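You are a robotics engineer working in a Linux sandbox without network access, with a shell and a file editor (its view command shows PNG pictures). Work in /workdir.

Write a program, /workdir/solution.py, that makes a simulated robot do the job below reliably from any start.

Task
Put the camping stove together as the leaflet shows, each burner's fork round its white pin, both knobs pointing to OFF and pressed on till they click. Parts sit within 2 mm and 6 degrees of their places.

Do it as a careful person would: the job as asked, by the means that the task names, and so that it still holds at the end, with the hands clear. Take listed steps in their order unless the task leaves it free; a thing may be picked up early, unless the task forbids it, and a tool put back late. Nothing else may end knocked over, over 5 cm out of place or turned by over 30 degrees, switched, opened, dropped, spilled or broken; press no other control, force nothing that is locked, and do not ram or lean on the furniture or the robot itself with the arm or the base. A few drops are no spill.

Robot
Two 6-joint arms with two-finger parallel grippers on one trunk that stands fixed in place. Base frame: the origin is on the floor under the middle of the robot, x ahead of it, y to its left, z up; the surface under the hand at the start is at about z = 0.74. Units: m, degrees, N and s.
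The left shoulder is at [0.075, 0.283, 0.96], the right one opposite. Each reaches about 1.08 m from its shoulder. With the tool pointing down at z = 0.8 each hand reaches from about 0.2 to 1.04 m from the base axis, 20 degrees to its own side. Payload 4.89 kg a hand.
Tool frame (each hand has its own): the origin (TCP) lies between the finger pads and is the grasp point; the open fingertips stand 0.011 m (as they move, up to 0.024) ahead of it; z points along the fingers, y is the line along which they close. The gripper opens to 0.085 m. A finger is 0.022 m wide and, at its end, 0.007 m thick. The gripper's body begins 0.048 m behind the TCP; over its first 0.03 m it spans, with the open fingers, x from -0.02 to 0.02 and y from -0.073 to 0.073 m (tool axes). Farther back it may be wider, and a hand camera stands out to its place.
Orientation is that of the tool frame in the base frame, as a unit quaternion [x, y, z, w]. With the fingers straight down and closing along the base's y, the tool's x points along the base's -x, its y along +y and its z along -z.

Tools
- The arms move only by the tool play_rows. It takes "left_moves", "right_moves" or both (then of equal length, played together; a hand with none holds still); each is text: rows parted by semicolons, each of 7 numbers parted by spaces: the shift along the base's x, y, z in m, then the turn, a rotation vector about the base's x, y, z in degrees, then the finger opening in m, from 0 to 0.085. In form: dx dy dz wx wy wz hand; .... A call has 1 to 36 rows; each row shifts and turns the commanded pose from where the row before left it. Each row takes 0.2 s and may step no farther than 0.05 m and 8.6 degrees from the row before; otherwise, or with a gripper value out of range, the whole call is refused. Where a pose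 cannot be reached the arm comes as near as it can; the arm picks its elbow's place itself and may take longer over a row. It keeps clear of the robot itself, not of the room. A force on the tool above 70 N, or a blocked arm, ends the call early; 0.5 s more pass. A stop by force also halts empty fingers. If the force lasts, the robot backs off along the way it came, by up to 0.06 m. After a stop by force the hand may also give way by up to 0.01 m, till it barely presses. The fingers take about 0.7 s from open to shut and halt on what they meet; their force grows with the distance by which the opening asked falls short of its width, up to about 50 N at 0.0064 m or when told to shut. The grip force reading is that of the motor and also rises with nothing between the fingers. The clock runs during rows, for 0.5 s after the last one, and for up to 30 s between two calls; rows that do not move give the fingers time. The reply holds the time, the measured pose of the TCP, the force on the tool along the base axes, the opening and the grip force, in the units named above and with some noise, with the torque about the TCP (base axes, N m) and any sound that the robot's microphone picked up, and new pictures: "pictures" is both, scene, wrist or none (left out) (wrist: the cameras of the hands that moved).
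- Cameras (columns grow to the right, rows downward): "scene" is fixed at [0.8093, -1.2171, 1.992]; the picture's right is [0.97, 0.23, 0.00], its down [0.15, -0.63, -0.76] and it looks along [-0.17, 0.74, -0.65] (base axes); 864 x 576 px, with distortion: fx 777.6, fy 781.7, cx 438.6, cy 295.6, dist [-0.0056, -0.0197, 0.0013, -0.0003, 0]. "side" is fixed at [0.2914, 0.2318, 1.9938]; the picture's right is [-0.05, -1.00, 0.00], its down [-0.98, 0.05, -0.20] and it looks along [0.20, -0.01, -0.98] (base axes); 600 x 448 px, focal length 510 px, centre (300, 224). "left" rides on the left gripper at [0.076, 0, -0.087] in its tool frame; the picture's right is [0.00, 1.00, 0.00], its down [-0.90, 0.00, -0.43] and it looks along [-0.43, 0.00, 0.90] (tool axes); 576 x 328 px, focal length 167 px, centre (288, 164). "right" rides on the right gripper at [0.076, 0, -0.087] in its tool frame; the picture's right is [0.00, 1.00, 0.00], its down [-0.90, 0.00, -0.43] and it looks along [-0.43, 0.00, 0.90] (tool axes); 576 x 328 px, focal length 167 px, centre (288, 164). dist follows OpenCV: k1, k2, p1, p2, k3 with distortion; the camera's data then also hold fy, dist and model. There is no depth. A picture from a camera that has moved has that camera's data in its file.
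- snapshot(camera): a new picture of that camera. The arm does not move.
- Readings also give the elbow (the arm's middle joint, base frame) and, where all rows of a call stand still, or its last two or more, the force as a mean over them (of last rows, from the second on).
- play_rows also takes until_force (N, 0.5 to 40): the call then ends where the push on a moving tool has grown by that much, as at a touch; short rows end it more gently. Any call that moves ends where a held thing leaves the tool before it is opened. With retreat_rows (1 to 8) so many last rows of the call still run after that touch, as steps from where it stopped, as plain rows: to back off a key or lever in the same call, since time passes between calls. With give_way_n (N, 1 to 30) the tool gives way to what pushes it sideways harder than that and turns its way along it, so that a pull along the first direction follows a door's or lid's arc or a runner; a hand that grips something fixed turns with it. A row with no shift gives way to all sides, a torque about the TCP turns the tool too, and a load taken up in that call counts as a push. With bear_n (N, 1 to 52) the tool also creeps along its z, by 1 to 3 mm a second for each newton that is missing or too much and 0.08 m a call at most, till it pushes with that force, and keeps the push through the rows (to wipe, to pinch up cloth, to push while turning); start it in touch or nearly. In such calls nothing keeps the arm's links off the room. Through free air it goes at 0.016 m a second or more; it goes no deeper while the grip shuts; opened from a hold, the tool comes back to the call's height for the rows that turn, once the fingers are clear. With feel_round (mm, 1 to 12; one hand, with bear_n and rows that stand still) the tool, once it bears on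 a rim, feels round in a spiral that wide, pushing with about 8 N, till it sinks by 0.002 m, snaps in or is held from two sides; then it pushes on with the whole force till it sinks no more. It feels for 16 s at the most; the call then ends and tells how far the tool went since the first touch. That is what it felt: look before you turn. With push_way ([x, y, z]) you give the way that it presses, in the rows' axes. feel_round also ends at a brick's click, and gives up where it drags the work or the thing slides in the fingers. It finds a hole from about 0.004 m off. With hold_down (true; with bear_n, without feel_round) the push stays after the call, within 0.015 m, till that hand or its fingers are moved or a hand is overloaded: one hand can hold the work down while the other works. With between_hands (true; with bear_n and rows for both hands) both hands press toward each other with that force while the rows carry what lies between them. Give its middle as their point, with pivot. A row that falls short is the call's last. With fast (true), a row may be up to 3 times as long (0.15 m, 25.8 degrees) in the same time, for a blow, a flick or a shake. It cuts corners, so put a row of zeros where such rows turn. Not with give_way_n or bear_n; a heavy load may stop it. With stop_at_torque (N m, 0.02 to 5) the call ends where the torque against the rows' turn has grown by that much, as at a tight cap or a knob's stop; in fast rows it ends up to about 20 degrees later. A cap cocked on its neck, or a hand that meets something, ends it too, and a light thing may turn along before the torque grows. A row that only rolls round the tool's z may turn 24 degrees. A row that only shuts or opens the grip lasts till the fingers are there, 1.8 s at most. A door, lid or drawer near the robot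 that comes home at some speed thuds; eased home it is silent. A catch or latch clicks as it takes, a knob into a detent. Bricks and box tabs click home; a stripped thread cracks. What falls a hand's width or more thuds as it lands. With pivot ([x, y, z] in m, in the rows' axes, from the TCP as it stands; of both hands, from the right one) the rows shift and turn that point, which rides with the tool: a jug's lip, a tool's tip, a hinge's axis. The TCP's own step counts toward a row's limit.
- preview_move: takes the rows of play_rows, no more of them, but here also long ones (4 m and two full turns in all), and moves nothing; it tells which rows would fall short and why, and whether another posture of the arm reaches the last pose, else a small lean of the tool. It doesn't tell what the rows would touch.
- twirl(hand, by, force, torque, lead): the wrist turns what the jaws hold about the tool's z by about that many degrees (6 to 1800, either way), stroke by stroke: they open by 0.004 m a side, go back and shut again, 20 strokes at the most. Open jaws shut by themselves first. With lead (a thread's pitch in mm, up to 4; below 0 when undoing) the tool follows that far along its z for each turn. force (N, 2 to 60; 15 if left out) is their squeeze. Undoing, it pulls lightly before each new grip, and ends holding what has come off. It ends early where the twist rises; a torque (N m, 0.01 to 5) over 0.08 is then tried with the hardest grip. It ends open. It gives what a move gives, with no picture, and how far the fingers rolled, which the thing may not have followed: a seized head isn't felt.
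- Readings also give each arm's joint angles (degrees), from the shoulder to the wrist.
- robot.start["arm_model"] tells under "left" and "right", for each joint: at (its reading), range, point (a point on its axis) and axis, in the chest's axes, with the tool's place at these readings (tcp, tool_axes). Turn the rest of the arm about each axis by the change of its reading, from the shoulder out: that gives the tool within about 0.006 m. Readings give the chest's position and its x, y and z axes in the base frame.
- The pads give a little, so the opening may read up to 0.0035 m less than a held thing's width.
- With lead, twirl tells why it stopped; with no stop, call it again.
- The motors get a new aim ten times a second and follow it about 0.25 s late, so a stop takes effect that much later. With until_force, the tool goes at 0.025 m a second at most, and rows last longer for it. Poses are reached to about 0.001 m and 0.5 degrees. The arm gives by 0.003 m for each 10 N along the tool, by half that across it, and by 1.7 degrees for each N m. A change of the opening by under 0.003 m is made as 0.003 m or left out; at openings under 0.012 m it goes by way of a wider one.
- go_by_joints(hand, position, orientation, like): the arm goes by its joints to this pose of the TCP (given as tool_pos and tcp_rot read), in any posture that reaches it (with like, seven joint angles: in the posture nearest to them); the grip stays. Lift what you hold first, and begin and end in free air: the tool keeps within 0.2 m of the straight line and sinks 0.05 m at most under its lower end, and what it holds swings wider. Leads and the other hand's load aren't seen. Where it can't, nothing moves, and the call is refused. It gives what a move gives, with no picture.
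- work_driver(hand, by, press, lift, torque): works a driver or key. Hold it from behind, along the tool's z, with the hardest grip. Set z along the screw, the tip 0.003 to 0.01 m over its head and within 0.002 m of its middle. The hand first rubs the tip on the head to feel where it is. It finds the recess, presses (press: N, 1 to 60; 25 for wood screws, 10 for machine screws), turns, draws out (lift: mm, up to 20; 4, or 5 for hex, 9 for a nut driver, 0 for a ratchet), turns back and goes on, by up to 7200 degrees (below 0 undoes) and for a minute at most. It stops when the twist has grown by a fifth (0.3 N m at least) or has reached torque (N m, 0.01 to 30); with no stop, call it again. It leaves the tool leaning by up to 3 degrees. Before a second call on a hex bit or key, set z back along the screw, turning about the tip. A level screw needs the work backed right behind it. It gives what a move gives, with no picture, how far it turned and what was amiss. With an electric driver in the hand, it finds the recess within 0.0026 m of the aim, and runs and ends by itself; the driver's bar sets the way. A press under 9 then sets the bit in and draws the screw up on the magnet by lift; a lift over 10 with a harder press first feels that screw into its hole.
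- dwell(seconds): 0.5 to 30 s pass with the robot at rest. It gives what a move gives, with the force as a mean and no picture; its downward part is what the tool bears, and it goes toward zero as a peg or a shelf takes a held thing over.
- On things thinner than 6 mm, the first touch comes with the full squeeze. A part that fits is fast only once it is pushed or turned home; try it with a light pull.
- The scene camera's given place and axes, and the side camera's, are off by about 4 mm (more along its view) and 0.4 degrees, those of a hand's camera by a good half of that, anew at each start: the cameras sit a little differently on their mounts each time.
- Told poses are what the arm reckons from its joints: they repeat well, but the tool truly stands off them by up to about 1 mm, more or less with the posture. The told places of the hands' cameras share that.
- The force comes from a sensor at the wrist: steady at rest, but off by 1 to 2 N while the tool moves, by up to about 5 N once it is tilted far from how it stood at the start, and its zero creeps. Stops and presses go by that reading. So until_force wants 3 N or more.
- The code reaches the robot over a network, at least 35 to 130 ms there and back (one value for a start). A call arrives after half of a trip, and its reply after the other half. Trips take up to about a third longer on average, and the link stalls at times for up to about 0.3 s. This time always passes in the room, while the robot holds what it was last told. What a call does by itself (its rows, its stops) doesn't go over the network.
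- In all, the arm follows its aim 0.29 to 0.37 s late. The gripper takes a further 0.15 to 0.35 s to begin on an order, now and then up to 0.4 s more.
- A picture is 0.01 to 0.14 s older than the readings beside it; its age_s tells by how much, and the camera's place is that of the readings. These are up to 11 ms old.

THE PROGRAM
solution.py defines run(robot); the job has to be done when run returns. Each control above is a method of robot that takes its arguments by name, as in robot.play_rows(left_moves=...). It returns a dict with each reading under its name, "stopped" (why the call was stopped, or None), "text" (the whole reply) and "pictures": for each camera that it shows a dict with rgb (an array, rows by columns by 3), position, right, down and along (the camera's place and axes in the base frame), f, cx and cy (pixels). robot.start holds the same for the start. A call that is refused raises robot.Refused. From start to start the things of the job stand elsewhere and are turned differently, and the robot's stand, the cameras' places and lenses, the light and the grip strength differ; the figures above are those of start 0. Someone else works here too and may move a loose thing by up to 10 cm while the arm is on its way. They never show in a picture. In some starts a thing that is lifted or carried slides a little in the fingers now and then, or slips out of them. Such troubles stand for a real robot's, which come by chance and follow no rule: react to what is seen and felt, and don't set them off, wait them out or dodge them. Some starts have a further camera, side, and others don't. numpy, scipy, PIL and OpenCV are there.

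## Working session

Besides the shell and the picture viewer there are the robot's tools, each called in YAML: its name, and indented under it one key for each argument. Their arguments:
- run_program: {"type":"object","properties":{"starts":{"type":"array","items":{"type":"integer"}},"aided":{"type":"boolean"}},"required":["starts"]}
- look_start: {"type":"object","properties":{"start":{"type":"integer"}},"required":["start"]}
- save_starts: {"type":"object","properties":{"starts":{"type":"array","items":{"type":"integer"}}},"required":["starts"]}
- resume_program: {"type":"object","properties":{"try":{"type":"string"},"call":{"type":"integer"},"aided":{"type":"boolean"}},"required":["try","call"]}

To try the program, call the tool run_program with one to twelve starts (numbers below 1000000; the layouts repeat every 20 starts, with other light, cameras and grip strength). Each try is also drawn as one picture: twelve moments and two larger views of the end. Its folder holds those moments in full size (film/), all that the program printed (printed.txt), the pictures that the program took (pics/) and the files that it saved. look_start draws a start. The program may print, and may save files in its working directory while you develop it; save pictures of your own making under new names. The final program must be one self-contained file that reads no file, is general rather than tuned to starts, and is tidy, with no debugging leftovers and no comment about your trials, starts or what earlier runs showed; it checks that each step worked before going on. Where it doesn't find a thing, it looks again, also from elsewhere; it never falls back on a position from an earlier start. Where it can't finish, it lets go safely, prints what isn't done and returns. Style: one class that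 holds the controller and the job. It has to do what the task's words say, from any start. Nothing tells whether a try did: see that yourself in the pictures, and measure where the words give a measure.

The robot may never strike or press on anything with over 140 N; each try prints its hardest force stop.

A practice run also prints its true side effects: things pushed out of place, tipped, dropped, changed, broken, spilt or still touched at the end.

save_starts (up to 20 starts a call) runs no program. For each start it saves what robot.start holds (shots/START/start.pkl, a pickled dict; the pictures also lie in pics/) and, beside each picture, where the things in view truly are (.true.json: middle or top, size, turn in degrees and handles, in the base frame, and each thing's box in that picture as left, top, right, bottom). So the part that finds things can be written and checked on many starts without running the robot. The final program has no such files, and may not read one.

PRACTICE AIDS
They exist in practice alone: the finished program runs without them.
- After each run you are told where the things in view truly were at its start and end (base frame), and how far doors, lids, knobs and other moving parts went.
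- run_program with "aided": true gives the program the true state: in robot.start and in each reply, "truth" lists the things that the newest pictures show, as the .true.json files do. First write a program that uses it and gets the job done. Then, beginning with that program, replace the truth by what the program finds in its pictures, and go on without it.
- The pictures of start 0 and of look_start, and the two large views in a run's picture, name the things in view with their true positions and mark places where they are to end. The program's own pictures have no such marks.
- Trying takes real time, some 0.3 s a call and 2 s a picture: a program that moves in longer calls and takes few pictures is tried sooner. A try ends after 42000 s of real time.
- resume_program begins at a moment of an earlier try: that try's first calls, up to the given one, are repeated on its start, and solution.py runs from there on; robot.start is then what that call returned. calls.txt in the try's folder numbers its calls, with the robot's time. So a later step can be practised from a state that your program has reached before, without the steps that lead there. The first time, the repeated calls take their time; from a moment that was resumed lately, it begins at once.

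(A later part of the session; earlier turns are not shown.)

```bash
cd /workdir; cat src/a_shapes.py
```

```text
"""Assembles the camping stove: drip rings, burner bases, flame rings, tops, pan supports, knobs.

Everything is measured with the two hand cameras, by fitting edge models of the stove and
of its parts to the pictures. Poses are 4 x 4 matrices in metres; shapes are drawn in mm.
"""
import itertools
from types import SimpleNamespace

import cv2
import numpy as np
from scipy.optimize import least_squares
from scipy.spatial.transform import Rotation

MM = 0.001
DEG = np.pi / 180
HANDS = ("left", "right")
TABLE_Z = 0.74
PLATE_HEIGHT = 70 * MM


# ---------------------------------------------------------------- poses

def shift(x=0.0, y=0.0, z=0.0):
    pose = np.eye(4)
    pose[:3, 3] = x, y, z
    return pose


def turn(axis, degrees):
    pose = np.eye(4)
    pose[:3, :3] = Rotation.from_euler(axis, degrees, degrees=True).as_matrix()
    return pose


def nudge(step):
    """The pose, or the stack of poses, for a shift and a rotation vector."""
    step = np.asarray(step, float)
    pose = np.zeros(step.shape[:-1] + (4, 4))
    pose[..., :3, :3] = Rotation.from_rotvec(step[..., 3:]).as_matrix()
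    pose[..., :3, 3] = step[..., :3]
    pose[..., 3, 3] = 1
    return pose


def step_of(pose):
    return np.r_[pose[:3, 3], Rotation.from_matrix(pose[:3, :3]).as_rotvec()]


def spread(x, y, z, about_x, about_y, about_z):
    """Standard deviations of a pose, given in mm and degrees."""
    return np.array([x * MM, y * MM, z * MM, about_x * DEG, about_y * DEG, about_z * DEG])


def inverse(pose):
    return np.linalg.inv(pose)


def carry(pose, points):
    return np.asarray(points) @ np.swapaxes(pose[..., :3, :3], -1, -2) + (
        pose[:3, 3] if pose.ndim == 2 else pose[..., None, :3, 3])


def yaw_of(pose):
    return np.arctan2(pose[..., 1, 0] - pose[..., 0, 1], pose[..., 0, 0] + pose[..., 1, 1]) / DEG


def tilt_of(pose):
    return np.arccos(np.clip(pose[2, 2], -1, 1)) / DEG


def wrap(degrees, period=360):
    return (degrees + period / 2) % period - period / 2


def apart(a, b):
    return np.linalg.norm(a[:2, 3] - b[:2, 3])


def upright(pose):
    return shift(*pose[:3, 3]) @ turn("z", yaw_of(pose))


def turn_between(shape, old, new):
    """The least turn about the vertical that makes a part lie as it does in the new pose."""
    return wrap(yaw_of(new) - yaw_of(old), shape.period) if shape.period else 0.0


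def agree(shape, one, other, distance, degrees):
    return apart(one, other) < distance and abs(turn_between(shape, one, other)) < degrees


def planar(shape, old, new):
    """The shift and turn about the vertical that bring a part from one pose to another."""
    return shift(*new[:3, 3]) @ turn("z", turn_between(shape, old, new)) @ shift(*-old[:3, 3])


# ---------------------------------------------------------------- shapes
# An edge sample is a row: point (3), tangent (3), style.

EDGE, STROKE = 0, 1


def circle(radius, z, x=0.0, y=0.0, style=EDGE, stretch=1.0):
    count = int(np.clip(2.4 * radius, 14, 90))
    angle = (np.arange(count) + 0.5) * 2 * np.pi / count
    cos, sin, one = np.cos(angle), np.sin(angle), np.ones(count)
    return np.c_[x + stretch * radius * cos, y + radius * sin, z * one,
                 -stretch * sin, cos, 0 * one, style * one]


def line(start, end, style=EDGE, spacing=2.0):
    start, way = np.array(start, float), np.subtract(end, start)
    count = max(2, int(np.linalg.norm(way) / spacing))
    share = (np.arange(count)[:, None] + 0.5) / count
    return np.c_[start + share * way, np.tile(way / np.linalg.norm(way), (count, 1)),
                 np.full(count, style)]


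def turned(edges, degrees):
    matrix = turn("z", degrees)[:3, :3].T
    return np.c_[edges[:, :3] @ matrix, edges[:, 3:6] @ matrix, edges[:, 6]]


def make_shape(edges, profile=None, boxes=(), keys=(), colour="steel", **facts):
    """A solid of revolution plus boxes, with its round edges and the edges that show its turn."""
    section = np.zeros((240, 320), np.uint8)
    if profile is not None:
        cv2.fillPoly(section, [np.round(np.array(profile) * 4).astype(np.int32)], 1)
    rows = np.vstack(list(edges) + list(keys))
    return SimpleNamespace(
        points=rows[:, :3] * MM, tangents=rows[:, 3:6], stroke=rows[:, 6] == STROKE,
        key=np.arange(len(rows)) >= sum(map(len, edges)), section=section.astype(bool),
        boxes=np.array(boxes, float).reshape(-1, 3, 2) * MM, colour=colour, **facts)


def make_part(kind, radius, height, colour, skin, period, *drawing, **more):
    """skin: points on the upper faces that show the colour; period: turn that repeats the part."""
    return make_shape(*drawing, kind=kind, radius=radius * MM, height=height * MM, colour=colour,
                      skin=skin[:, :3] * MM, period=period, **more)


def drip_ring(r):
    return make_part(
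        "drip ring", r, 15, "steel", circle(r - 12.5, 1), 0,
        [circle(r - 17.2, 0.6), circle(r - 6.6, 1.6), circle(r - 0.5, 15)],
        [(r - 16.6, 0), (r - 7.2, 0), (r - 0.6, 14.5), (r - 1.2, 14.5), (r - 7.6, 0.6),
         (r - 16.6, 0.6)])


def burner_base(r):
    fork = [line((r + 0.5, y, z), (r + 12, y, z), spacing=1.2)
            for y in (-7.5, -3.5, 3.5, 7.5) for z in (12, 17)]
    fork += [line((r + 12, y - 2, z), (r + 12, y + 2, z), spacing=1.2)
             for y in (-5.5, 5.5) for z in (12, 17)]
    disc = [circle(r, z) for z in (12, 17)]
    return make_part(
        "burner base", r, 23, "steel", np.vstack([circle(r - 3, 17), circle(r - 12, 23)]), 360,
        [rim[(rim[:, 0] < 0) | (abs(rim[:, 1]) > 8)] for rim in disc]
        + [circle(r - 9, 22.2), circle(6.7, 23)],
        [(0, 0), (9.5, 0), (9.5, 12), (r, 12), (r, 17), (r - 8.9, 17), (r - 8.9, 21.5),
         (r - 10.4, 23), (7, 23), (7, 15), (0, 15)],
        [[(r - 2, r + 12), (y - 2, y + 2), (12, 17)] for y in (-5.5, 5.5)], fork)


def flame_ring(r):
    return make_part(
        "flame ring", r, 13, "brass", circle(r - 3, 13), 0,
        [circle(r, 13), circle(r, 0), circle(r - 6.9, 12.2), circle(r - 6.9, 0.8)],
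        [(r - 6, 0), (r, 0), (r, 13), (r - 6, 13), (r - 6.9, 12), (r - 6.9, 1)])


def burner_top(r):
    return make_part(
        "burner top", r, 14, "black", np.vstack([circle(r - 4, 14), circle(r / 3, 14)]), 0,
        [circle(r - 0.4, 12.8), circle(r - 0.2, 6), circle(r - 7.7, 0)],
        [(0, 0), (r - 8, 0), (r - 8, 6.3), (r - 0.4, 6.3), (r - 0.4, 12.3), (r - 2.5, 13.6),
         (0, 13.6)])


def pan_support():
    arm = [line((34, y, z), (72.5 if z > 50 else 66, y, z), spacing=3)
           for y in (-2.5, 2.5) for z in (43, 53)]
    arm += [line((x, y, 17), (x, y, 42), spacing=4) for x in (67, 73) for y in (-2.5, 2.5)]
    arm += [line((34, -2.5, z), (34, 2.5, z)) for z in (43, 53)]
    boxes = []
    for reach, z in (((34, 73), (43, 53)), ((67, 73), (0, 43))):
        for side in (reach, (-reach[1], -reach[0])):
            boxes += [[side, (-2.5, 2.5), z], [(-2.5, 2.5), side, z]]
    return make_part(
        "pan support", 73, 53, "black", circle(70, 15), 90,
        [circle(r, z) for r in (67.4, 72.3) for z in (10, 15)],
        [(67.5, 10), (72.25, 10), (72.25, 15), (67.5, 15)], boxes,
        [turned(np.vstack(arm), angle) for angle in (0, 90, 180, 270)])


def gas_knob():
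    bar = [line((-10, y, 24), (10, y, 24), spacing=1.2) for y in (-4.8, 4.8)]
    bar += [line((x, -2.5, 24.8), (x, 2.5, 24.8), spacing=1.2) for x in (-12.65, 12.65)]
    bar += [line((3, y, 27.3), (10, y, 27.3), spacing=0.8) for y in (-1.25, 1.25)]
    return make_part(
        "gas knob", 16, 27, "red", circle(10.5, 14.3), 360,
        [circle(15.9, 0), circle(12.85, 14.3)],
        [(0, 0), (15.7, 0), (13.8, 4), (12.7, 14.2), (0, 14.2)],
        [[(-12.4, 12.4), (-4.5, 4.5), (14, 25)]], bar)


def burner_mount(r):
    """Plinth, tube and white pin of one burner; its edges are part of the stove's."""
    return make_shape(
        [circle(17, 20), circle(10.15, 18.5), circle(r, 1.7)],
        [(0, 0), (r, 0), (r, 2), (r - 2, 4), (17, 4), (17, 20), (11.65, 20), (10.15, 18.5),
         (10.15, 4), (0, 4)],
        [[(2 - r, 7 - r), (-2.5, 2.5), (0, 33.5)]])


def lettering():
    """Strokes of OFF, MAX and MIN round a spindle."""
    words = [
        ((24.2, -0.35), [[(-1.3, -3), (-1.3, 3.55), (3.2, 3.55)], [(-0.6, 0.05), (3.1, 0.05)],
                         [(5.2, -3), (5.2, 3.55), (9.6, 3.55)], [(5.9, 0.05), (9.6, 0.05)]]),
        ((-0.65, 29.6), [[(-8.9, -2.7), (-8.9, 1.5)], [(-3.9, -2.7), (-3.9, 1.5)],
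                         [(-2, -2.7), (0.3, 3.1), (2.5, -2.7)],
                         [(4.2, 3.1), (8.6, -2.7)], [(8.5, 3.1), (4.2, -2.7)]]),
        ((-0.75, -30.45), [[(-8.95, -3.3), (-8.95, 1.5)], [(-2.85, -3.3), (-2.85, 1.5)],
                           [(-8.3, 3.5), (-5.9, -2.9), (-3.5, 3.5)], [(0.05, -3.3), (0.05, 3.7)],
                           [(2.85, -3.3), (2.85, 1.5)], [(7.8, -1.5), (7.8, 3.7)],
                           [(3.2, 3.4), (7.5, -3)]])]
    strokes = [circle(3.0, 0, 24.55, 6.75, STROKE, 1.1)]
    for (x, y), paths in words:
        for path in paths:
            ends = [(x + up, y - right, 0) for right, up in path]
            strokes += [line(a, b, STROKE, 1.5) for a, b in zip(ends, ends[1:])]
    return np.vstack(strokes)


# The stove's frame lies on its plate, midway between the burners: x to the back, y to the left.
BURNER_Y = {"large": 100, "small": -100}
SPINDLE_X, SPINDLE_Y = -102, 45
STOVE_BODY = np.array(list(itertools.product((-130, 92), (-200, 200), (-70, 0)))) * MM
MOUNTS = {"large": burner_mount(40), "small": burner_mount(34)}


def stove_shape():
    corners = [(-125, -194.7, 0), (-125, 194.7, 0), (83, 194.7, 0), (83, -194.7, 0)]
    edges = [line(a, b, spacing=8) for a, b in zip(corners, corners[1:] + corners[:1])]
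    for size, y in BURNER_Y.items():
        mount = MOUNTS[size]
        edges.append(np.c_[mount.points / MM + (0, y, 0), mount.tangents, mount.stroke])
        for dx, dy in itertools.product((-49.5, 49.5), repeat=2):
            edges += [circle(7.1, 7, dx, y + dy), circle(3.85, 5.5, dx, y + dy)]
        edges.append(lettering() + (SPINDLE_X, np.sign(y) * SPINDLE_Y, 0, 0, 0, 0, 0))
    return make_shape(edges, period=360)


STOVE = stove_shape()
SUPPORT, KNOB = pan_support(), gas_knob()
# The leaflet's steps: name, shape, and the seat in the stove's frame.
STEPS = [
    (f"{size} {shape.kind}", shape, shift(0, BURNER_Y[size] * MM, z * MM) @ turn("z", yaw))
    for shapes, z, yaw in (((drip_ring(58), drip_ring(52)), 0, 0),
                           ((burner_base(28), burner_base(22)), 8, 180),
                           ((flame_ring(27), flame_ring(21)), 25, 0),
                           ((burner_top(29), burner_top(23)), 32, 0),
                           ((SUPPORT, SUPPORT), 0, 45))
    for size, shape in zip(BURNER_Y, shapes)
] + [(f"{side} gas knob", KNOB, shift(SPINDLE_X * MM, sign * SPINDLE_Y * MM, 1 * MM))
     for side, sign in (("left", 1), ("right", -1))]
SHAPES = [shape for _, shape, _ in STEPS[:8]] + [SUPPORT, KNOB]


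def inside(shape, points):
    ring = np.minimum(np.hypot(points[..., 0], points[..., 1]) * 4 / MM + 0.5, 319).astype(int)
    level = np.clip(points[..., 2] * 4 / MM + 0.5, -1, 239)
    solid = shape.section[level.astype(int), ring] & (level >= 0)
    for box in shape.boxes:
        solid |= ((points > box[:, 0]) & (points < box[:, 1])).all(-1)
    return solid


# ---------------------------------------------------------------- the hand

POINT_DOWN = turn("y", 180)


def tip_length(opening):
    """How far the fingertips stand ahead of the TCP."""
    return np.sqrt(0.05715 ** 2 - (opening / 2 - 0.005) ** 2) - 0.0326


def hand_solids(opening):
    """Convex pieces of fingers, body and camera: eight corners each, in the tool frame."""
    half, tip = opening / 2 / MM, tip_length(opening) / MM
    knuckle = 62 + 0.15 * half
    slabs = [((-20, 20, -42, 42, -70), (-18, 18, -25, 25, -50)),
             ((-56, 38, -38, 38, -190), (-56, 38, -38, 38, -78)),
             ((38, 98, -22, 22, -120), (66, 94, -22, 22, -80))]
    pieces = [[(x, y, z) for x0, x1, y0, y1, z in slab for x in (x0, x1) for y in (y0, y1)]
              for slab in slabs]
    finger = [((11, half, half + 7.5, tip), (11, half, half + 11, tip - 7)),
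              ((11, half, half + 11, tip - 7), (12, half, half + 12, tip - 36)),
              ((14, half, half + 14, tip - 36), (19, half, half + 31, tip - 48)),
              ((19, half, half + 31, tip - 48), (19, 5, knuckle, -57 - 0.3 * half))]
    for side in (-1, 1):
        pieces += [[(x, side * y, z) for width, y0, y1, z in slab
                    for x in (-width, width) for y in (y0, y1)] for slab in finger]
    return np.array(pieces, float) * MM
```

```bash
cd /workdir; cat src/b_vision.py src/c_plan.py
```

```text
# ---------------------------------------------------------------- seeing

def make_view(picture, tool, opening, fix, offset):
    """A hand camera's picture, ready for measuring.

    fix corrects the camera's told pose on the hand, offset the hand's in the room.
    """
    told = shift(*picture["position"] + offset)
    told[:3, :3] = Rotation.from_matrix(
        np.c_[picture["right"], picture["down"], picture["along"]]).as_matrix()
    rgb = cv2.GaussianBlur(picture["rgb"].astype(np.float32) + 1, (0, 0), 0.6)
    grey = rgb.mean(2)
    low, high = np.percentile(grey, (50, 90))
    image = rgb / np.median(rgb[(grey >= low) & (grey <= high)], axis=0)
    view = SimpleNamespace(
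        image=image, field=edge_field(image), tints=tints(image), told=told, camera=told @ fix,
        tool=tool, focal=picture["f"], centre=np.array([picture["cx"], picture["cy"]]) - 0.5,
        clear=np.pad(np.ones(np.subtract(grey.shape, 2)), 1))
    return masked(view, carry(tool, hand_solids(opening)[[0, *range(3, 11)]]))


def masked(view, solids):
    """The view without what the convex solids hide; clear is the distance to that in pixels."""
    free = (view.clear > 0).astype(np.uint8)
    for corners in solids:
        pixels = np.round(project(view, corners)).astype(np.int32)
        cv2.fillConvexPoly(free, cv2.convexHull(pixels), 0)
    return SimpleNamespace(**{**vars(view), "clear": cv2.distanceTransform(free, cv2.DIST_L2, 3)})


def tints(image):
    """How well each pixel shows each of the parts' colours, from 0 to 1."""
    red = np.clip(np.log(image[..., 0] / image[..., 1]) / 0.15 - 1.5, 0, 1)
    brass = np.clip(np.log(image[..., 1] / image[..., 2]) / 0.15 - 1.2, 0, 1) * (1 - red)
    black = np.clip((0.58 - image.mean(2)) / 0.16, 0, 1) * (1 - red - brass)
    return {"red": red, "brass": brass, "black": black, "steel": 1 - red - brass - 0.6 * black}


def edge_field(image, floor=0.014):
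    """Edge strength from 0 to 1, with the doubled angle of the edge's normal."""
    dx = cv2.Sobel(image, cv2.CV_32F, 1, 0, scale=1 / 8)
    dy = cv2.Sobel(image, cv2.CV_32F, 0, 1, scale=1 / 8)
    xx, yy, xy = ((a * b).mean(2) for a, b in ((dx, dx), (dy, dy), (dx, dy)))
    power = xx + yy + floor ** 2
    return np.dstack([(xx - yy) / power, 2 * xy / power])


def project(view, points):
    local = (points - view.camera[:3, 3]) @ view.camera[:3, :3]
    return view.centre + view.focal * local[..., :2] / np.maximum(local[..., 2:], 0.005)


def sample(image, pixels):
    flat = np.clip(pixels, -9, 9999).reshape(-1, 2).astype(np.float32)
    rows = np.resize(flat, (len(flat) // 1024 + 1, 1024, 2)) if len(flat) else flat[None]
    if not len(flat):
        return np.zeros(pixels.shape[:-1] + image.shape[2:])
    values = cv2.remap(image, rows, None, cv2.INTER_LINEAR)
    return values.reshape(-1, *image.shape[2:])[:len(flat)].reshape(
        pixels.shape[:-1] + image.shape[2:])


def outline(view, pose, points, tangents):
    """Pixels of edge samples and the edges' normals in the picture."""
    pixels = project(view, carry(pose, points))
    along = project(view, carry(pose, points + 0.1 * MM * tangents)) - pixels
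    along /= np.linalg.norm(along, axis=-1, keepdims=True) + 1e-12
    return pixels, along[..., ::-1] * (1, -1)


def in_sight(view, points, bodies, margin=1.5):
    """Which points are in the picture, not behind the fingers and not behind the bodies."""
    seen = sample(view.clear, project(view, points)) > margin
    lengths = np.r_[np.arange(1.2, 12, 0.6), np.arange(12, 90, 1.5)] * MM
    for shape, pose in bodies:
        start = carry(inverse(pose), points)
        ray = carry(inverse(pose), view.camera[:3, 3]) - start
        ray /= np.linalg.norm(ray, axis=1, keepdims=True)
        near = np.flatnonzero(seen & (np.linalg.norm(np.cross(start, ray), axis=1) < 0.1))
        rays = start[near, None] + lengths[:, None] * ray[near, None]
        seen[near] = ~inside(shape, rays).any(1)
    return seen


def edges_in_sight(view, shape, pose, covers=()):
    """Which edge samples show in the picture; of a black part only its outline does."""
    seen = in_sight(view, carry(pose, shape.points), [(shape, pose), *covers])
    if shape.colour == "black":
        ray = shape.points - carry(inverse(pose), view.camera[:3, 3])
        ray /= np.linalg.norm(ray, axis=1, keepdims=True)
        beyond = shape.points[:, None] + np.arange(1.5, 9)[:, None] * MM * ray[:, None]
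        seen &= ~inside(shape, beyond).any(1)
    return seen


def agreement(field, pixels, normals):
    doubled = np.stack([normals[..., 0] ** 2 - normals[..., 1] ** 2,
                        2 * normals[..., 0] * normals[..., 1]], -1)
    return (sample(field, pixels) * doubled).sum(-1)


def search(view, shape, pose, grid, frame=None, chosen=None, covers=(), keep=1):
    """The poses on a grid of steps (axis: values, about frame) that agree best with the edges."""
    frame = pose if frame is None else frame
    if chosen is None:
        chosen = edges_in_sight(view, shape, pose, covers)
    index = np.flatnonzero(chosen)
    if not len(index):
        return [pose]
    index = index[np.linspace(0, len(index) - 1, min(len(index), 320)).astype(int)]
    steps = np.array(list(itertools.product(*(grid.get(axis, [0.0]) for axis in range(6)))))
    poses = frame @ nudge(steps) @ inverse(frame) @ pose
    field = view.field * (view.clear[..., None] > 1.5)
    scores = np.concatenate([
        agreement(field, *outline(view, poses[i:i + 500], shape.points[index],
                                  shape.tangents[index])).mean(1)
        for i in range(0, len(poses), 500)])
    cells = np.array(np.unravel_index(np.arange(len(steps)),
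                                      [len(grid.get(axis, [0])) for axis in range(6)])).T
    best = []
    for _ in range(keep):
        top = scores.argmax()
        best.append(poses[top])
        scores[abs(cells - cells[top]).max(1) <= 1] = -1
    return best


def find_edges(view, pixels, normals, stroke, reach):
    """Offset along each normal to the edge or stroke that is there, and its strength."""
    offsets = np.arange(-reach - 1.75, reach + 1.76, 0.25)
    profile = sample(view.image, pixels[:, None] + offsets[:, None] * normals[:, None])
    grey = profile.mean(2)
    contrast = np.where(stroke[:, None], (grey[:, 12:] + grey[:, :-12]) / 2 - grey[:, 6:-6],
                        np.sqrt(((profile[:, 9:-3] - profile[:, 3:-9]) ** 2).mean(2)))
    before, here, after = contrast[:, :-2], contrast[:, 1:-1], contrast[:, 2:]
    offsets = offsets[7:-7]
    merit = here * ((here >= before) & (here > after)) * np.exp(-0.7 * (offsets / reach) ** 2)
    pick = np.arange(len(pixels)), merit.argmax(1)
    bend = np.minimum(before[pick] - 2 * here[pick] + after[pick], -1e-9)
    fraction = np.clip(0.5 * (before[pick] - after[pick]) / bend, -0.5, 0.5)
    strength = np.where(merit[pick] > 0, here[pick], 0)
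    return offsets[pick[1]] + 0.25 * fraction, strength ** 2 / (strength ** 2 + 0.035 ** 2)


def fit(view, shape, pose, doubt, frame=None, covers=(), prior=None, chosen=True,
        reaches=(3, 2, 1.5, 1.5)):
    """Draws a pose onto the picture's edges; doubt is the spread of the prior pose, about frame.

    Returns the pose, the share of its edges that were found (match), how many of them were in
    sight, and the weight matrix of the measurement.
    """
    frame = pose if frame is None else frame
    prior = pose if prior is None else prior
    hold = inverse(frame) @ prior
    step = step_of(inverse(frame) @ pose @ inverse(hold))
    result = SimpleNamespace(pose=pose, match=0.0, count=0, share=0.0, weight=np.zeros((6, 6)))
    for round_, reach in enumerate(reaches):
        if round_ in (0, 2):
            seen = chosen & edges_in_sight(view, shape, pose, covers)
            if seen.sum() < 12:
                return result
            points, tangents = shape.points[seen], shape.tangents[seen]
        pixels, normals = outline(view, pose, points, tangents)
        offsets, strength = find_edges(view, pixels, normals, shape.stroke[seen], reach)
        moved = frame @ nudge(step + 1e-5 * np.eye(6)) @ hold
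        slope = ((project(view, carry(moved, points)) - pixels) * normals).sum(2).T / 1e-5
        change = np.zeros(6)
        for scale in (reach / 2, reach / 3, reach / 4, reach / 4):
            weights = strength / (1 + ((offsets - slope @ change) / scale) ** 2) / 0.8 ** 2
            weight = slope.T @ (weights[:, None] * slope)
            change = np.linalg.solve(weight + np.diag(doubt ** -2.0),
                                     slope.T @ (weights * offsets) - step / doubt ** 2)
        step = step + change
        pose = frame @ nudge(step) @ hold
    support = np.maximum(agreement(view.field, *outline(view, pose, points, tangents)), 0)
    support = np.where(shape.stroke[seen], strength, support)
    match = np.mean(support * np.exp(-0.5 * ((offsets - slope @ change) / 0.7) ** 2))
    return SimpleNamespace(pose=pose, match=match, count=seen.sum(), share=seen.mean(),
                           weight=weight)


def from_above(view, z, centre, span, cell=2 * MM):
    """The picture laid out on the level plane at z."""
    xs, ys = (np.arange(middle - span, middle + span, cell) for middle in centre[:2])
    pixels = project(view, np.dstack([*np.meshgrid(xs, ys), np.full((len(ys), len(xs)), z)]))
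    field = edge_field(sample(view.image, pixels)) * (sample(view.clear, pixels) > 2)[..., None]
    return SimpleNamespace(xs=xs, ys=ys, z=z, cell=cell, pixels=pixels,
                           field=cv2.GaussianBlur(field.astype(np.float32), (0, 0), 0.7))


def correlate(layer, points, values, cell):
    """For each cell of the layer, the mean of value times layer at the points round that cell."""
    cells = np.round(points[:, :2] / cell).astype(int)
    half = abs(cells).max()
    kernel = np.zeros((2 * half + 1, 2 * half + 1), np.float32)
    np.add.at(kernel, (cells[:, 1] + half, cells[:, 0] + half), values / len(points))
    return cv2.filter2D(layer.astype(np.float32), -1, kernel, borderType=cv2.BORDER_CONSTANT)


def sweep(plane, shape, foot_z, yaws=(0,), bonus=0, count=3):
    """Upright poses, best first, whose edges near the plane show best in it."""
    flat = (abs(shape.points[:, 2] + foot_z - plane.z) < 4.5 * MM) & ~shape.stroke & ~shape.key
    found = []
    for yaw in yaws:
        pose = turn("z", yaw)
        angle = 2 * np.arctan2(*carry(pose, shape.tangents[flat])[:, 1::-1].T)
        score = bonus - sum(
            correlate(plane.field[..., channel], carry(pose, shape.points[flat]), wave, plane.cell)
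            for channel, wave in enumerate((np.cos(angle), np.sin(angle))))
        for _ in range(count):
            row, column = np.unravel_index(score.argmax(), score.shape)
            found.append((score[row, column],
                          shift(plane.xs[column], plane.ys[row], foot_z) @ pose))
            cv2.circle(score, (int(column), int(row)), int(0.015 / plane.cell), -1.0, -1)
    return [pose for _, pose in sorted(found, key=lambda entry: -entry[0])[:count]]


def colour_share(view, shape, pose, covers=()):
    skin = carry(pose, shape.skin)
    skin = skin[in_sight(view, skin, [(shape, pose), *covers])]
    return sample(view.tints[shape.colour], project(view, skin)).mean() if len(skin) else 0.0


def measure_upright(view, shape, pose, covers=()):
    """Position and turn of a part that stands near the given pose, with a score from 0 to 1."""
    round_edges = ~shape.key & edges_in_sight(view, shape, pose, covers)
    steps = np.arange(-12, 13, 1.5) * MM
    pose = search(view, shape, pose, {0: steps, 1: steps}, chosen=round_edges)[0]
    if shape.period:
        turns = np.arange(0, shape.period, 1.2 * MM / shape.radius / DEG) * DEG
        pose = fit(view, shape, pose, spread(3, 3, 0.3, 0.1, 0.1, 0.1), chosen=~shape.key,
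                   covers=covers, reaches=(2, 1.5)).pose
        pose = search(view, shape, pose, {5: turns}, chosen=shape.key)[0]
    if shape is KNOB:
        ends = carry(pose, [[(x * MM, 0, 27 * MM) for x in (side * 4, side * 6, side * 8)]
                            for side in (1, -1)])
        pointer, tail = sample(view.image, project(view, ends))[..., 1].mean(1)
        pose = pose if pointer > tail else pose @ turn("z", 180)
    seen = fit(view, shape, pose, spread(3, 3, 0.3, 0.1, 0.1, 5), covers=covers)
    return sighting(view, shape, seen, covers)


def sighting(view, shape, seen, covers=()):
    """A fit, scored from 0 to 1 by its edges, its colour and a light ground round it."""
    ground = carry(shift(*seen.pose[:3, 3]), circle(shape.radius / MM + 8, 0)[:, :3] * MM)
    ground = ground[in_sight(view, ground, [(shape, seen.pose), *covers])]
    dark = sample(view.tints["black"], project(view, ground)).mean() if len(ground) else 0.0
    factors = 1.5 * colour_share(view, shape, seen.pose, covers), seen.share / 0.25, 1.5 * (1 - dark)
    return SimpleNamespace(shape=shape, pose=seen.pose,
                           score=seen.match * np.minimum(factors, 1).prod())


def recognise(view, shapes, foot_z, centre, span, covers=()):
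    """Sightings of upright parts within span of a centre; of those that overlap, the best."""
    plane = from_above(view, foot_z + 14 * MM, centre, span)
    layers = {colour: sample(tint, plane.pixels) for colour, tint in view.tints.items()}
    sightings = []
    for shape in shapes:
        bonus = 0.5 * correlate(layers[shape.colour], shape.skin, 1, plane.cell)
        sightings += [measure_upright(view, shape, pose, covers)
                      for pose in sweep(plane, shape, foot_z, bonus=bonus)]
    return distinct(sightings)


def distinct(sightings):
    """The fair sightings, best first, without those that overlap a better one."""
    best = []
    for seen in sorted(sightings, key=lambda seen: -seen.score):
        if seen.score > 0.3 and all(
                apart(seen.pose, other.pose) > 0.8 * (seen.shape.radius + other.shape.radius)
                for other in best):
            best.append(seen)
    return best


def in_hand(view, shape, held):
    """The fit of a held part, which may have slid between the pads; poses in the tool frame."""
    pads = view.tool @ shift(0, 0, 0.015)
    doubt = spread(2, 0.4, 1.5, 3 if shape.kind == "drip ring" else 0.5, 3, 1.5)
    steps = np.arange(-8, 9, 2) * MM
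    starts = [view.tool @ held, *search(view, shape, view.tool @ held, {
        0: steps, 2: steps, 4: np.arange(-18, 19, 3) * DEG}, frame=pads, keep=2)]
    slid = max((fit(view, shape, pose, doubt, frame=pads) for pose in starts),
               key=lambda seen: seen.match)
    still = fit(view, shape, view.tool @ held, spread(0.6, 0.7, 0.3, 0.15, 0.3, 0.3), frame=pads)
    best = slid if slid.match > still.match + 0.1 else still
    return SimpleNamespace(pose=inverse(view.tool) @ best.pose, match=best.match,
                           slid=best is slid)


def hand_eye(sightings, stove):
    """The camera's correction and the stove's pose that best explain fits from several views."""
    noise = np.diag(spread(0.3, 0.3, 0.3, 0.08, 0.08, 0.08) ** 2)
    roots = [np.linalg.cholesky(inverse(inverse(seen.weight + np.eye(6)) + noise)).T
             for _, seen in sightings]

    def misfit(guess):
        fix, pose = nudge(guess[:6]), stove @ nudge(guess[6:])
        return np.concatenate([guess[:6] / spread(4, 4, 4, 0.4, 0.4, 0.4)] + [
            root @ step_of(inverse(seen.pose) @ view.camera @ inverse(view.told @ fix) @ pose)
            for root, (view, seen) in zip(roots, sightings)])

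    best = least_squares(misfit, np.zeros(12), loss="soft_l1", x_scale=MM).x
    return nudge(best[:6]), stove @ nudge(best[6:])


# ---------------------------------------------------------------- grasps and room

def grasps(shape):
    """Ways to hold a part: the tool's pose in the part's frame, the way in, and the openings."""
    radius = shape.radius / MM
    # Each hold: the fingertips' frame, the width between the pads, the opening to come with.
    if shape.kind == "drip ring":
        holds = [(shift(0, side * (radius - 0.8) * MM, 15 * MM) @ turn("x", -21 * side)
                  @ shift(0, 0, -9.5 * MM), 3.5, 14, 0) for side in (-1, 1)]
    elif shape.kind == "burner base":
        holds = [(shift(0, 0, 7 * MM) @ turn("z", 180 + angle), 2 * radius, 2 * radius + 12,
                  abs(angle) / 150) for angle in (0, -20, 20, -40, 40, -140, 140, -160, 160, 180)]
    elif shape.kind == "pan support":
        holds = [(shift(47 * MM, 0, 38 * MM) @ turn("z", angle), 4.7, 18, angle / 90)
                 for angle in (0, 180)]
    elif shape.kind == "gas knob":
        holds = [(shift(0, 0, 16.5 * MM) @ turn("z", angle), 8.8, 22, 0) for angle in (0, 180)]
    else:
        holds = [(shift(0, 0, 3 * MM), 2 * radius, 2 * radius + 12, 0)]
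    return [SimpleNamespace(
        tool=tips @ shift(0, 0, 9 * MM * abs(np.sin(lean * DEG))) @ turn("y", lean) @ POINT_DOWN
        @ shift(0, 0, -tip_length(width * MM)),
        way=tips[:3, 2], width=width * MM, opening=opening * MM, cost=cost + abs(lean) / 12)
        for tips, width, opening, cost in holds for lean in (0, -10, 10, -20, 20)]


def alike(shape, pose):
    """The poses in which a part lies just as it does in this one."""
    return np.array([pose @ turn("z", angle) for angle in range(0, 360, shape.period or 15)])


def hand_points(opening):
    """Points on the edges of the hand's pieces, in the tool frame."""
    share = np.linspace(0, 1, 4)[:, None]
    edges = [(a, a ^ bit) for a in range(8) for bit in (1, 2, 4) if a < a ^ bit]
    points = [piece[a] + share * (piece[b] - piece[a])
              for piece in hand_solids(opening) for a, b in edges]
    return np.unique(np.round(np.vstack(points), 4), axis=0)


MARGINS = np.array([2, 6, 10, 16]) * MM
MAP_CORNER, MAP_CELL, MAP_SIZE = np.array([0.0, -0.9]), 2 * MM, (700, 900)


def relief(stove, bodies):
    """Maps of the highest thing near each spot, one for each of the margins."""
    heights = np.zeros(MAP_SIZE, np.float32)
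    body = np.round((carry(stove, STOVE_BODY)[:, :2] - MAP_CORNER) / MAP_CELL).astype(np.int32)
    cv2.fillConvexPoly(heights, cv2.convexHull(body[:, ::-1]), float(stove[2, 3]))
    for shape, pose in [(STOVE, stove), *bodies]:
        points = carry(pose, np.vstack([shape.points, shape.boxes[..., 0], shape.boxes[..., 1]]))
        np.maximum.at(heights, map_cells(points), points[:, 2])
    return [cv2.dilate(heights, cv2.getStructuringElement(
        cv2.MORPH_ELLIPSE, (2 * round(margin / MAP_CELL) + 1,) * 2)) for margin in MARGINS]


def map_cells(points):
    cells = np.round((points[..., :2] - MAP_CORNER) / MAP_CELL).astype(int)
    return tuple(np.moveaxis(np.clip(cells, 0, np.subtract(MAP_SIZE, 1)), -1, 0))


def crowding(maps, stove, points):
    """Cost of each set of points for coming near to things, or to where the leaflet may lean."""
    cells = map_cells(points)
    cost = sum(weight * (points[..., 2] < heights[cells] + margin / 3).any(-1)
               for weight, heights, margin in zip((30, 4, 1.5, 0.5), maps, MARGINS))
    x, y, z = np.moveaxis(carry(inverse(stove), points), -1, 0)
    depth = np.minimum(x - 0.105 - 0.7 * (z + PLATE_HEIGHT), np.minimum(0.36 - abs(y), 0.22 - z))
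    return cost + np.maximum(depth.max(-1), 0) / 0.01


def posture(base, tools):
    """How far the wrist is from the arm's base axis, and where the arm's plane heads."""
    wrist = tools[..., :2, 3] - 0.242 * tools[..., :2, 2] - base[:2]
    distance = np.linalg.norm(wrist, axis=-1)
    offset = np.sign(base[1]) * np.arcsin(0.134 / np.maximum(distance, 0.14))
    return distance, (np.arctan2(wrist[..., 1], wrist[..., 0]) + offset) / DEG


def wrist_roll(base, tools):
    """The tool's turn about the vertical, counted on within the range of the last joint."""
    heading = posture(base, tools)[1]
    return heading + wrap(yaw_of(tools @ POINT_DOWN) - heading)


def strain(base, tools):
    """Cost of tool poses for being near to the arm's limits or having the camera face back."""
    distance, heading = posture(base, tools)
    yaw = wrist_roll(base, tools)
    other_shoulder = posture(base * (1, -0.82, 1) + (0.11, 0, 0), tools)[0]
    return (np.maximum(0.34 - distance, 0) ** 2 / 0.03 ** 2
            + np.maximum(0.3 - other_shoulder, 0) ** 2 / 0.03 ** 2
            + np.maximum(distance - 0.83, 0) ** 2 / 0.03 ** 2 + (distance - 0.55) ** 2 / 0.5 ** 2
            + np.maximum(abs(yaw - heading) - 150, 0) ** 2 / 10 ** 2 + (yaw / 110) ** 2)


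def glide(base, start, goal, stride, swing):
    """Tool poses from start to goal, one a row, that keep the wrist off the arm's base."""
    yaws = wrist_roll(base, np.array([start, goal]))
    leans = [turn("z", -yaw)[:3, :3] @ pose[:3, :3] for yaw, pose in zip(yaws, (start, goal))]
    tip = Rotation.from_matrix(leans[1] @ leans[0].T).as_rotvec()
    way = goal[:3, 3] - start[:3, 3]
    degrees = abs(yaws[1] - yaws[0]) + np.linalg.norm(tip) / DEG
    count = int(max(np.linalg.norm(way) / stride, degrees / swing)) + 1
    nearest = np.minimum(posture(base, np.array([start, goal]))[0], 0.34)
    poses = []
    for share in np.arange(1, count + 1) / count:
        pose = turn("z", yaws[0] + share * (yaws[1] - yaws[0])) @ nudge([0, 0, 0, *share * tip])
        pose[:3, :3] = pose[:3, :3] @ leans[0]
        pose[:3, 3] = start[:3, 3] + share * way
        outward = pose[:2, 3] - 0.242 * pose[:2, 2] - base[:2]
        lack = nearest[0] + share * (nearest[1] - nearest[0]) - np.linalg.norm(outward)
        pose[:2, 3] += max(lack, 0) * outward / np.linalg.norm(outward)
        poses.append(pose)
    return poses


def path(base, waypoints, stride=0.04, swing=8, pause=1):
    """Tool poses, one a row, through the waypoints, with a pause at each."""
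    poses = [waypoints[0]]
    for goal in waypoints[1:]:
        poses += glide(base, poses[-1], goal, stride, swing) + [goal] * pause
    return poses


def rows_of(poses, opening):
    """The rows that lead through the poses, from the first one on."""
    rows = []
    for before, after in zip(poses, poses[1:]):
        swing = Rotation.from_matrix(after[:3, :3] @ before[:3, :3].T).as_rotvec(degrees=True)
        rows.append(" ".join(f"{value:.6f}" for value in (
            *(after[:3, 3] - before[:3, 3]), *swing, opening)))
    return rows


def raised(pose, z):
    return shift(0, 0, z - pose[2, 3]) @ pose


def within_reach(base, tool):
    """The tool pose, shifted along the arm if the wrist would be too near or too far."""
    wrist = tool[:2, 3] - 0.242 * tool[:2, 2] - base[:2]
    distance = np.linalg.norm(wrist)
    return shift(*wrist * (np.clip(distance, 0.35, 0.85) / distance - 1)) @ tool


def free_table(stove, pose):
    """Whether a part could lie there: neither under the stove nor where the leaflet stands."""
    x, y = (inverse(stove) @ pose)[:2, 3]
    return -0.4 < x < 0.34 and abs(y) < 0.7 and (x < -0.135 or abs(y) > 0.205)
```

run_program:
  starts: [2,3,4,5,6,7,8,9,10,13,14,16]
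  aided: true

```text
start 2: the program ran to its end; ended at 482 s after 187 calls; force stops 0; side effects: none; picture: runs/010_start2/film.png
truly, at the start (base frame, m): large drip ring middle [0.382, -0.41, 0.747], turned -91.0 degrees; large burner base middle [0.616, 0.578, 0.751], turned 180.0 degrees; large flame ring middle [0.351, -0.066, 0.746], turned 76.0 degrees; large burner top middle [0.35, 0.028, 0.747], turned -120.0 degrees; pan support middle [0.579, 0.365, 0.766], turned 17.0 degrees; small drip ring middle [0.373, 0.425, 0.747], turned -90.0 degrees; small burner base middle [0.397, -0.267, 0.751], turned 87.0 degrees; small flame ring middle [0.398, 0.3, 0.746], turned 144.0 degrees; small burner top middle [0.312, -0.161, 0.747], turned 178.0 degrees; pan support middle [0.591, -0.291, 0.766], turned -59.0 degrees; gas knob middle [0.496, 0.554, 0.753], turned 29.0 degrees; gas knob middle [0.442, -0.204, 0.753], turned -91.0 degrees; camping stove middle [0.527, 0.05, 0.791], turned -90.0 degrees; leaflet middle [0.821, -0.037, 0.873], turned -92.0 degrees
truly, at the end (base frame, m): large drip ring middle [0.54, 0.15, 0.817], turned -107.0 degrees; large burner base middle [0.534, 0.15, 0.829], turned -90.0 degrees; large flame ring middle [0.539, 0.15, 0.841], turned 76.0 degrees; large burner top middle [0.54, 0.15, 0.849], turned -119.0 degrees; pan support middle [0.54, 0.15, 0.836], turned 90.0 degrees; small drip ring middle [0.541, -0.05, 0.817], turned -74.0 degrees; small burner base middle [0.534, -0.049, 0.829], turned -90.0 degrees; small flame ring middle [0.54, -0.05, 0.841], turned -170.0 degrees; small burner top middle [0.54, -0.05, 0.849], turned 178.0 degrees; pan support middle [0.541, -0.05,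 0.836], turned -90.0 degrees; gas knob middle [0.438, 0.005, 0.825], turned -90.0 degrees; gas knob middle [0.438, 0.095, 0.825], turned -90.0 degrees
.71  TRUE [0.591, -0.291, 0.766] y-59.0 t0 z0.74
  pick #148 v57 True gap 4.7
  held #149 v58 [ 0.5 -0.2 -0.  -0.1 -0.1 -0.3] m0.71  (540.5 -49.4 829.4 y-44.2 t0.2)  TRUE [0.54, -0.05, 0.857] y-89.0 t0 z0.83
  follow #149 v58 (539.6 51.1 808.8 y0.6 t0.0)
  down #153 v58 True [ 0.4 -0.2  0.2] [-0.5, 0.3, 0.6]
  place #153 v58 True gap 4.7 (574.6 -81.8 871.8 y-44.5 t0.4)
  follow #155 v59 (539.6 51.6 808.5 y0.6 t0.0)
  inspect #155 v59 [ 0.8  0.2  0.3  0.1 -0.1  0. ]  TRUE [0.541, -0.05, 0.836] y-90.0 t0 z0.81
== left gas knob #155 v59 t=405
  plan #156 v59 right cost 2.1 take (443.6 -203.0 779.8 y0.7 t0.0) put yaw 1
  scan #157 v60 knob 0.53 (443 -203 y1)
  close #158 v61 (443.0 -203.1 738.8 y1.1 t0.0) score 0.64  TRUE [0.442, -0.204, 0.753] y-91.0 t0 z0.74
  pick #162 v61 True gap 9.1
  held #163 v62 [-0.  -0.4  0.   0.  -0.  -0. ] m0.72  (436.9 95.0 837.2 y0.6 t0.4)  TRUE [0.436, 0.094, 0.852] y-89.0 t0 z0.838
  follow #163 v62 (540.0 51.5 809.5 y0.2 t0.0)
   #169 heard snap
   #169 ["right joints allow a turn about the tool's z of: [130.0, -210.0]", 'heard: snap'] [([0.4381, 0.0953, 0.8531], [-1.9, -6.3, 29.4])]
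  down #169 v62 True [ 1.3 -0.1 -0.4] [-1.9, -6.3, 29.4]
  place #169 v62 True gap 8.7 (438.7 96.1 851.5 y0.3 t0.5)
   SHORT #171 v62 right (437.4 95.9 878.6 y0.3 t0.6) (438.7 96.0 891.6 y0.3 t0.5) []
  follow #171 v63 (540.1 51.5 809.4 y0.2 t0.0)
  inspect #171 v63 [ 1.  -0.3  0.6  0.5 -0.   0.1]  TRUE [0.438, 0.095, 0.825] y-90.0 t0 z0.811
== right gas knob #171 v63 t=437
  plan #173 v63 left cost 1.2 take (495.1 554.6 779.9 y119.3 t0.0) put yaw 0
  scan #174 v64 knob 0.71 (496 555 y119)
  close #175 v65 (495.7 554.9 738.9 y118.8 t0.0) score 0.71  TRUE [0.496, 0.554, 0.753] y29.0 t0 z0.74
  pick #179 v65 True gap 8.7
  held #180 v66 [-1.   0.1 -0.1 -0.  -0.   0. ] m0.74  (439.4 5.8 838.8 y0.6 t0.5)  TRUE [0.438, 0.005, 0.853] y-90.0 t0 z0.84
  follow #180 v66 (539.7 51.2 809.6 y0.3 t0.0)
   #184 heard snap
   #184 ["left joints allow a turn about the tool's z of: [200.0, -140.0]", 'heard: snap'] [([0.4379, 0.0057, 0.8506], [-7.5, 5.5, 29.6])]
  down #184 v66 True [ 0.8  0.2 -0.2] [-7.5, 5.5, 29.6]
  place #184 v66 True gap 8.7 (437.9 5.7 850.6 y-0.0 t0.4)
   SHORT #186 v66 left (437.9 5.8 878.5 y-0.0 t0.4) (437.9 5.8 890.6 y-0.0 t0.4) []
  follow #186 v67 (539.8 51.4 809.8 y0.3 t0.0)
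  inspect #186 v67 [0.9 0.2 0.8 0.6 0.5 0.4]  TRUE [0.438, 0.005, 0.825] y-90.0 t0 z0.811
The stove is assembled.
calls 187 pictures 67 time 481.9 real 686 cpu 25

start 3: the program ran to its end; ended at 454 s after 184 calls; force stops 0; side effects: none; picture: runs/010_start3/film.png
truly, at the start (base frame, m): large drip ring middle [0.434, -0.236, 0.747], turned 142.0 degrees; large burner base middle [0.332, 0.397, 0.751], turned -87.0 degrees; large flame ring middle [0.312, 0.009, 0.746], turned -4.0 degrees; large burner top middle [0.311, 0.21, 0.747], turned -90.0 degrees; pan support middle [0.565, 0.512, 0.766], turned -110.0 degrees; small drip ring middle [0.337, 0.498, 0.747], turned 179.0 degrees; small burner base middle [0.289, -0.14, 0.751], turned -18.0 degrees; small flame ring middle [0.304, 0.299, 0.746], turned 49.0 degrees; small burner top middle [0.336, 0.093, 0.747], turned 28.0 degrees; pan support middle [0.642, -0.165, 0.766], turned 165.0 degrees; gas knob middle [0.371, 0.594, 0.753], turned -177.0 degrees; gas knob middle [0.356, -0.066, 0.753], turned -130.0 degrees; camping stove middle [0.527, 0.15, 0.791], turned -90.0 degrees; leaflet middle [0.769, 0.184, 0.873], turned -89.0 degrees
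truly, at the end (base frame, m): large drip ring middle [0.539, 0.25, 0.817], turned 142.0 degrees; large burner base middle [0.534, 0.25, 0.829], turned -90.0 degrees; large flame ring middle [0.54, 0.25, 0.841], turned -4.0 degrees; large burner top middle [0.54, 0.25, 0.849], turned -90.0 degrees; pan support middle [0.54, 0.251, 0.836], turned -180.0 degrees; small drip ring middle [0.54, 0.052, 0.817], turned 179.0 degrees; small burner base middle [0.534, 0.05, 0.829], turned -90.0 degrees; small flame ring middle [0.54, 0.05, 0.841], turned 64.0 degrees; small burner top middle [0.54, 0.05, 0.849], turned 28.0 degrees; pan support middle [0.54, 0.05, 0.836], turned -180.0 degrees; gas knob middle [0.438, 0.105, 0.825], turned -90.0 degrees; gas knob middle [0.438, 0.195, 0.825], turned -90.0 degrees
0 z0.74
  pick #148 v54 True gap 4.8
  held #149 v55 [-0.1  0.2 -0.1  0.   0.1 -0. ] m0.81  (541.7 51.1 830.9 y-45.0 t0.2)  TRUE [0.54, 0.051, 0.857] y180.0 t0 z0.83
  follow #149 v55 (540.3 150.6 809.9 y0.4 t0.0)
  down #151 v55 True [-0.1  0.1  0.6] [0.0, -0.2, 0.1]
  place #151 v55 True gap 4.8 (574.1 17.7 873.1 y-44.7 t0.1)
  follow #153 v56 (540.4 150.8 809.7 y0.2 t0.0)
  inspect #153 v56 [ 0.1 -0.2  0.8  0.   0.2  0.2]  TRUE [0.54, 0.05, 0.836] y-180.0 t0 z0.81
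== left gas knob #153 v56 t=381
  plan #155 v56 left cost 0.7 take (357.8 -65.2 781.1 y-38.6 t0.0) put yaw 0
  scan #156 v57 knob 0.56 (358 -64 y-42); Stop 0.34 (232 7 y-0)
  close #157 v58 (358.5 -65.4 740.0 y-40.1 t0.0) score 0.68  TRUE [0.356, -0.066, 0.753] y-130.0 t0 z0.74
  pick #161 v58 True gap 8.8
  held #162 v59 [ 0.1  0.7  0.   0.   0.  -0. ] m0.76  (438.3 196.4 839.3 y0.4 t0.2)  TRUE [0.437, 0.195, 0.853] y-90.0 t0 z0.839
  follow #162 v59 (540.1 151.5 810.6 y0.2 t0.0)
   #167 heard snap
   #167 ["left joints allow a turn about the tool's z of: [180.0, -160.0]", 'heard: snap'] [([0.439, 0.1955, 0.8523], [-6.9, 2.4, 31.4])]
  down #167 v59 True [ 1.5 -0.1 -0.2] [-6.9, 2.4, 31.4]
  place #167 v59 True gap 8.8 (439.0 195.5 852.3 y0.2 t0.5)
   SHORT #169 v59 left (438.4 195.3 881.5 y0.2 t0.5) (439.0 195.5 892.3 y0.2 t0.5) []
  follow #169 v60 (539.9 151.1 810.9 y0.2 t0.0)
  inspect #169 v60 [ 1.1  0.1  0.6  0.4 -0.1 -0.2]  TRUE [0.438, 0.195, 0.825] y-90.0 t0 z0.811
== right gas knob #169 v60 t=418
  plan #170 v60 left cost 0.8 take (371.8 595.2 781.1 y-87.6 t0.0) put yaw 0
  scan #171 v61 knob 0.65 (372 595 y-89)
  close #172 v62 (372.0 594.5 740.0 y-89.1 t0.0) score 0.67  TRUE [0.371, 0.594, 0.753] y-177.0 t0 z0.74
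  pick #176 v62 True gap 8.8
  held #177 v63 [-1.2  0.7 -0.1 -0.  -0.1 -0. ] m0.73  (439.6 106.4 840.6 y0.5 t0.2)  TRUE [0.438, 0.106, 0.854] y-90.0 t0 z0.84
  follow #177 v63 (539.9 151.1 810.6 y0.1 t0.0)
   #181 heard snap
   #181 ["left joints allow a turn about the tool's z of: [190.0, -150.0]", 'heard: snap'] [([0.4379, 0.1055, 0.8528], [-5.9, 3.3, 27.0])]
  down #181 v63 True [1.3 0.3 0.2] [-5.9, 3.3, 27.0]
  place #181 v63 True gap 8.8 (437.9 105.5 852.8 y-0.2 t0.1)
   SHORT #183 v63 left (437.6 105.3 881.9 y-0.1 t0.2) (437.9 105.5 892.8 y-0.2 t0.1) []
  follow #183 v64 (540.1 150.9 810.7 y0.1 t0.0)
  inspect #183 v64 [ 1.1  0.2  0.4  0.1  0.  -0.4]  TRUE [0.438, 0.105, 0.825] y-90.0 t0 z0.811
The stove is assembled.
calls 184 pictures 64 time 454.5 real 682 cpu 26

start 4: the program ran to its end; ended at 483 s after 187 calls; force stops 0; side effects: none; picture: runs/010_start4/film.png
truly, at the start (base frame, m): large drip ring middle [0.445, -0.274, 0.747], turned 76.0 degrees; large burner base middle [0.394, 0.419, 0.751], turned 63.0 degrees; large flame ring middle [0.525, -0.149, 0.746], turned -84.0 degrees; large burner top middle [0.371, 0.171, 0.747], turned -88.0 degrees; pan support middle [0.572, 0.437, 0.766], turned -65.0 degrees; small drip ring middle [0.387, 0.552, 0.747], turned -72.0 degrees; small burner base middle [0.381, -0.14, 0.751], turned 145.0 degrees; small flame ring middle [0.377, 0.25, 0.746], turned -9.0 degrees; small burner top middle [0.382, 0.044, 0.747], turned -174.0 degrees; pan support middle [0.655, -0.219, 0.766], turned -79.0 degrees; gas knob middle [0.727, 0.613, 0.753], turned 33.0 degrees; gas knob middle [0.541, -0.385, 0.753], turned 97.0 degrees; camping stove middle [0.577, 0.1, 0.791],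 turned -90.0 degrees; leaflet middle [0.853, 0.095, 0.873], turned -91.0 degrees
truly, at the end (base frame, m): large drip ring middle [0.59, 0.199, 0.817], turned 77.0 degrees; large burner base middle [0.584, 0.199, 0.829], turned -92.0 degrees; large flame ring middle [0.59, 0.199, 0.841], turned -12.0 degrees; large burner top middle [0.59, 0.198, 0.849], turned -91.0 degrees; pan support middle [0.589, 0.2, 0.836], turned 0.0 degrees; small drip ring middle [0.59, 0.001, 0.817], turned -56.0 degrees; small burner base middle [0.583, 0.0, 0.829], turned -89.0 degrees; small flame ring middle [0.589, 0.0, 0.841], turned -54.0 degrees; small burner top middle [0.59, -0.001, 0.849], turned -173.0 degrees; pan support middle [0.59, 0.0, 0.836], turned -90.0 degrees; gas knob middle [0.488, 0.145, 0.825], turned -89.0 degrees; gas knob middle [0.488, 0.055, 0.825], turned -90.0 degrees
 -0.219, 0.766] y-79.0 t0 z0.74
  pick #145 v57 True gap 4.7
  held #146 v58 [ 0.2  0.2  0.1 -0.  -0.1 -0.3] m0.78  (590.3 0.5 828.9 y-44.6 t0.2)  TRUE [0.59, 0.0, 0.857] y-90.0 t0 z0.83
  follow #146 v58 (589.2 100.7 808.3 y0.4 t0.0)
  down #148 v58 True [ 0.  -0.2  0.2] [0.9, 0.2, 0.9]
  place #148 v58 True gap 4.7 (624.2 -33.1 871.2 y-44.7 t0.4)
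  follow #150 v59 (589.3 100.8 808.3 y0.4 t0.0)
  inspect #150 v59 [ 0.4 -0.1  0.2  0.   0.1  0.2]  TRUE [0.59, 0.0, 0.836] y-90.0 t0 z0.81
== left gas knob #150 v59 t=392
  plan #152 v59 left cost 1.4 take (726.6 613.3 779.4 y127.1 t0.0) put yaw 0
  scan #153 v60 knob 0.69 (729 613 y127)
  close #154 v61 (727.1 613.6 738.4 y123.9 t0.0) score 0.73  TRUE [0.727, 0.613, 0.753] y33.0 t0 z0.74
  pick #158 v61 True gap 8.8
  held #159 v62 [-0.7  0.4 -0.1  0.  -0.  -0. ] m0.75  (486.2 145.6 836.7 y0.5 t0.2)  TRUE [0.486, 0.145, 0.852] y-89.0 t0 z0.838
  follow #159 v62 (589.2 101.3 809.0 y0.3 t0.0)
   #166 heard snap
   #166 ["left joints allow a turn about the tool's z of: [190.0, -150.0]", 'heard: snap'] [([0.4871, 0.1452, 0.8508], [-2.0, 2.1, 29.2])]
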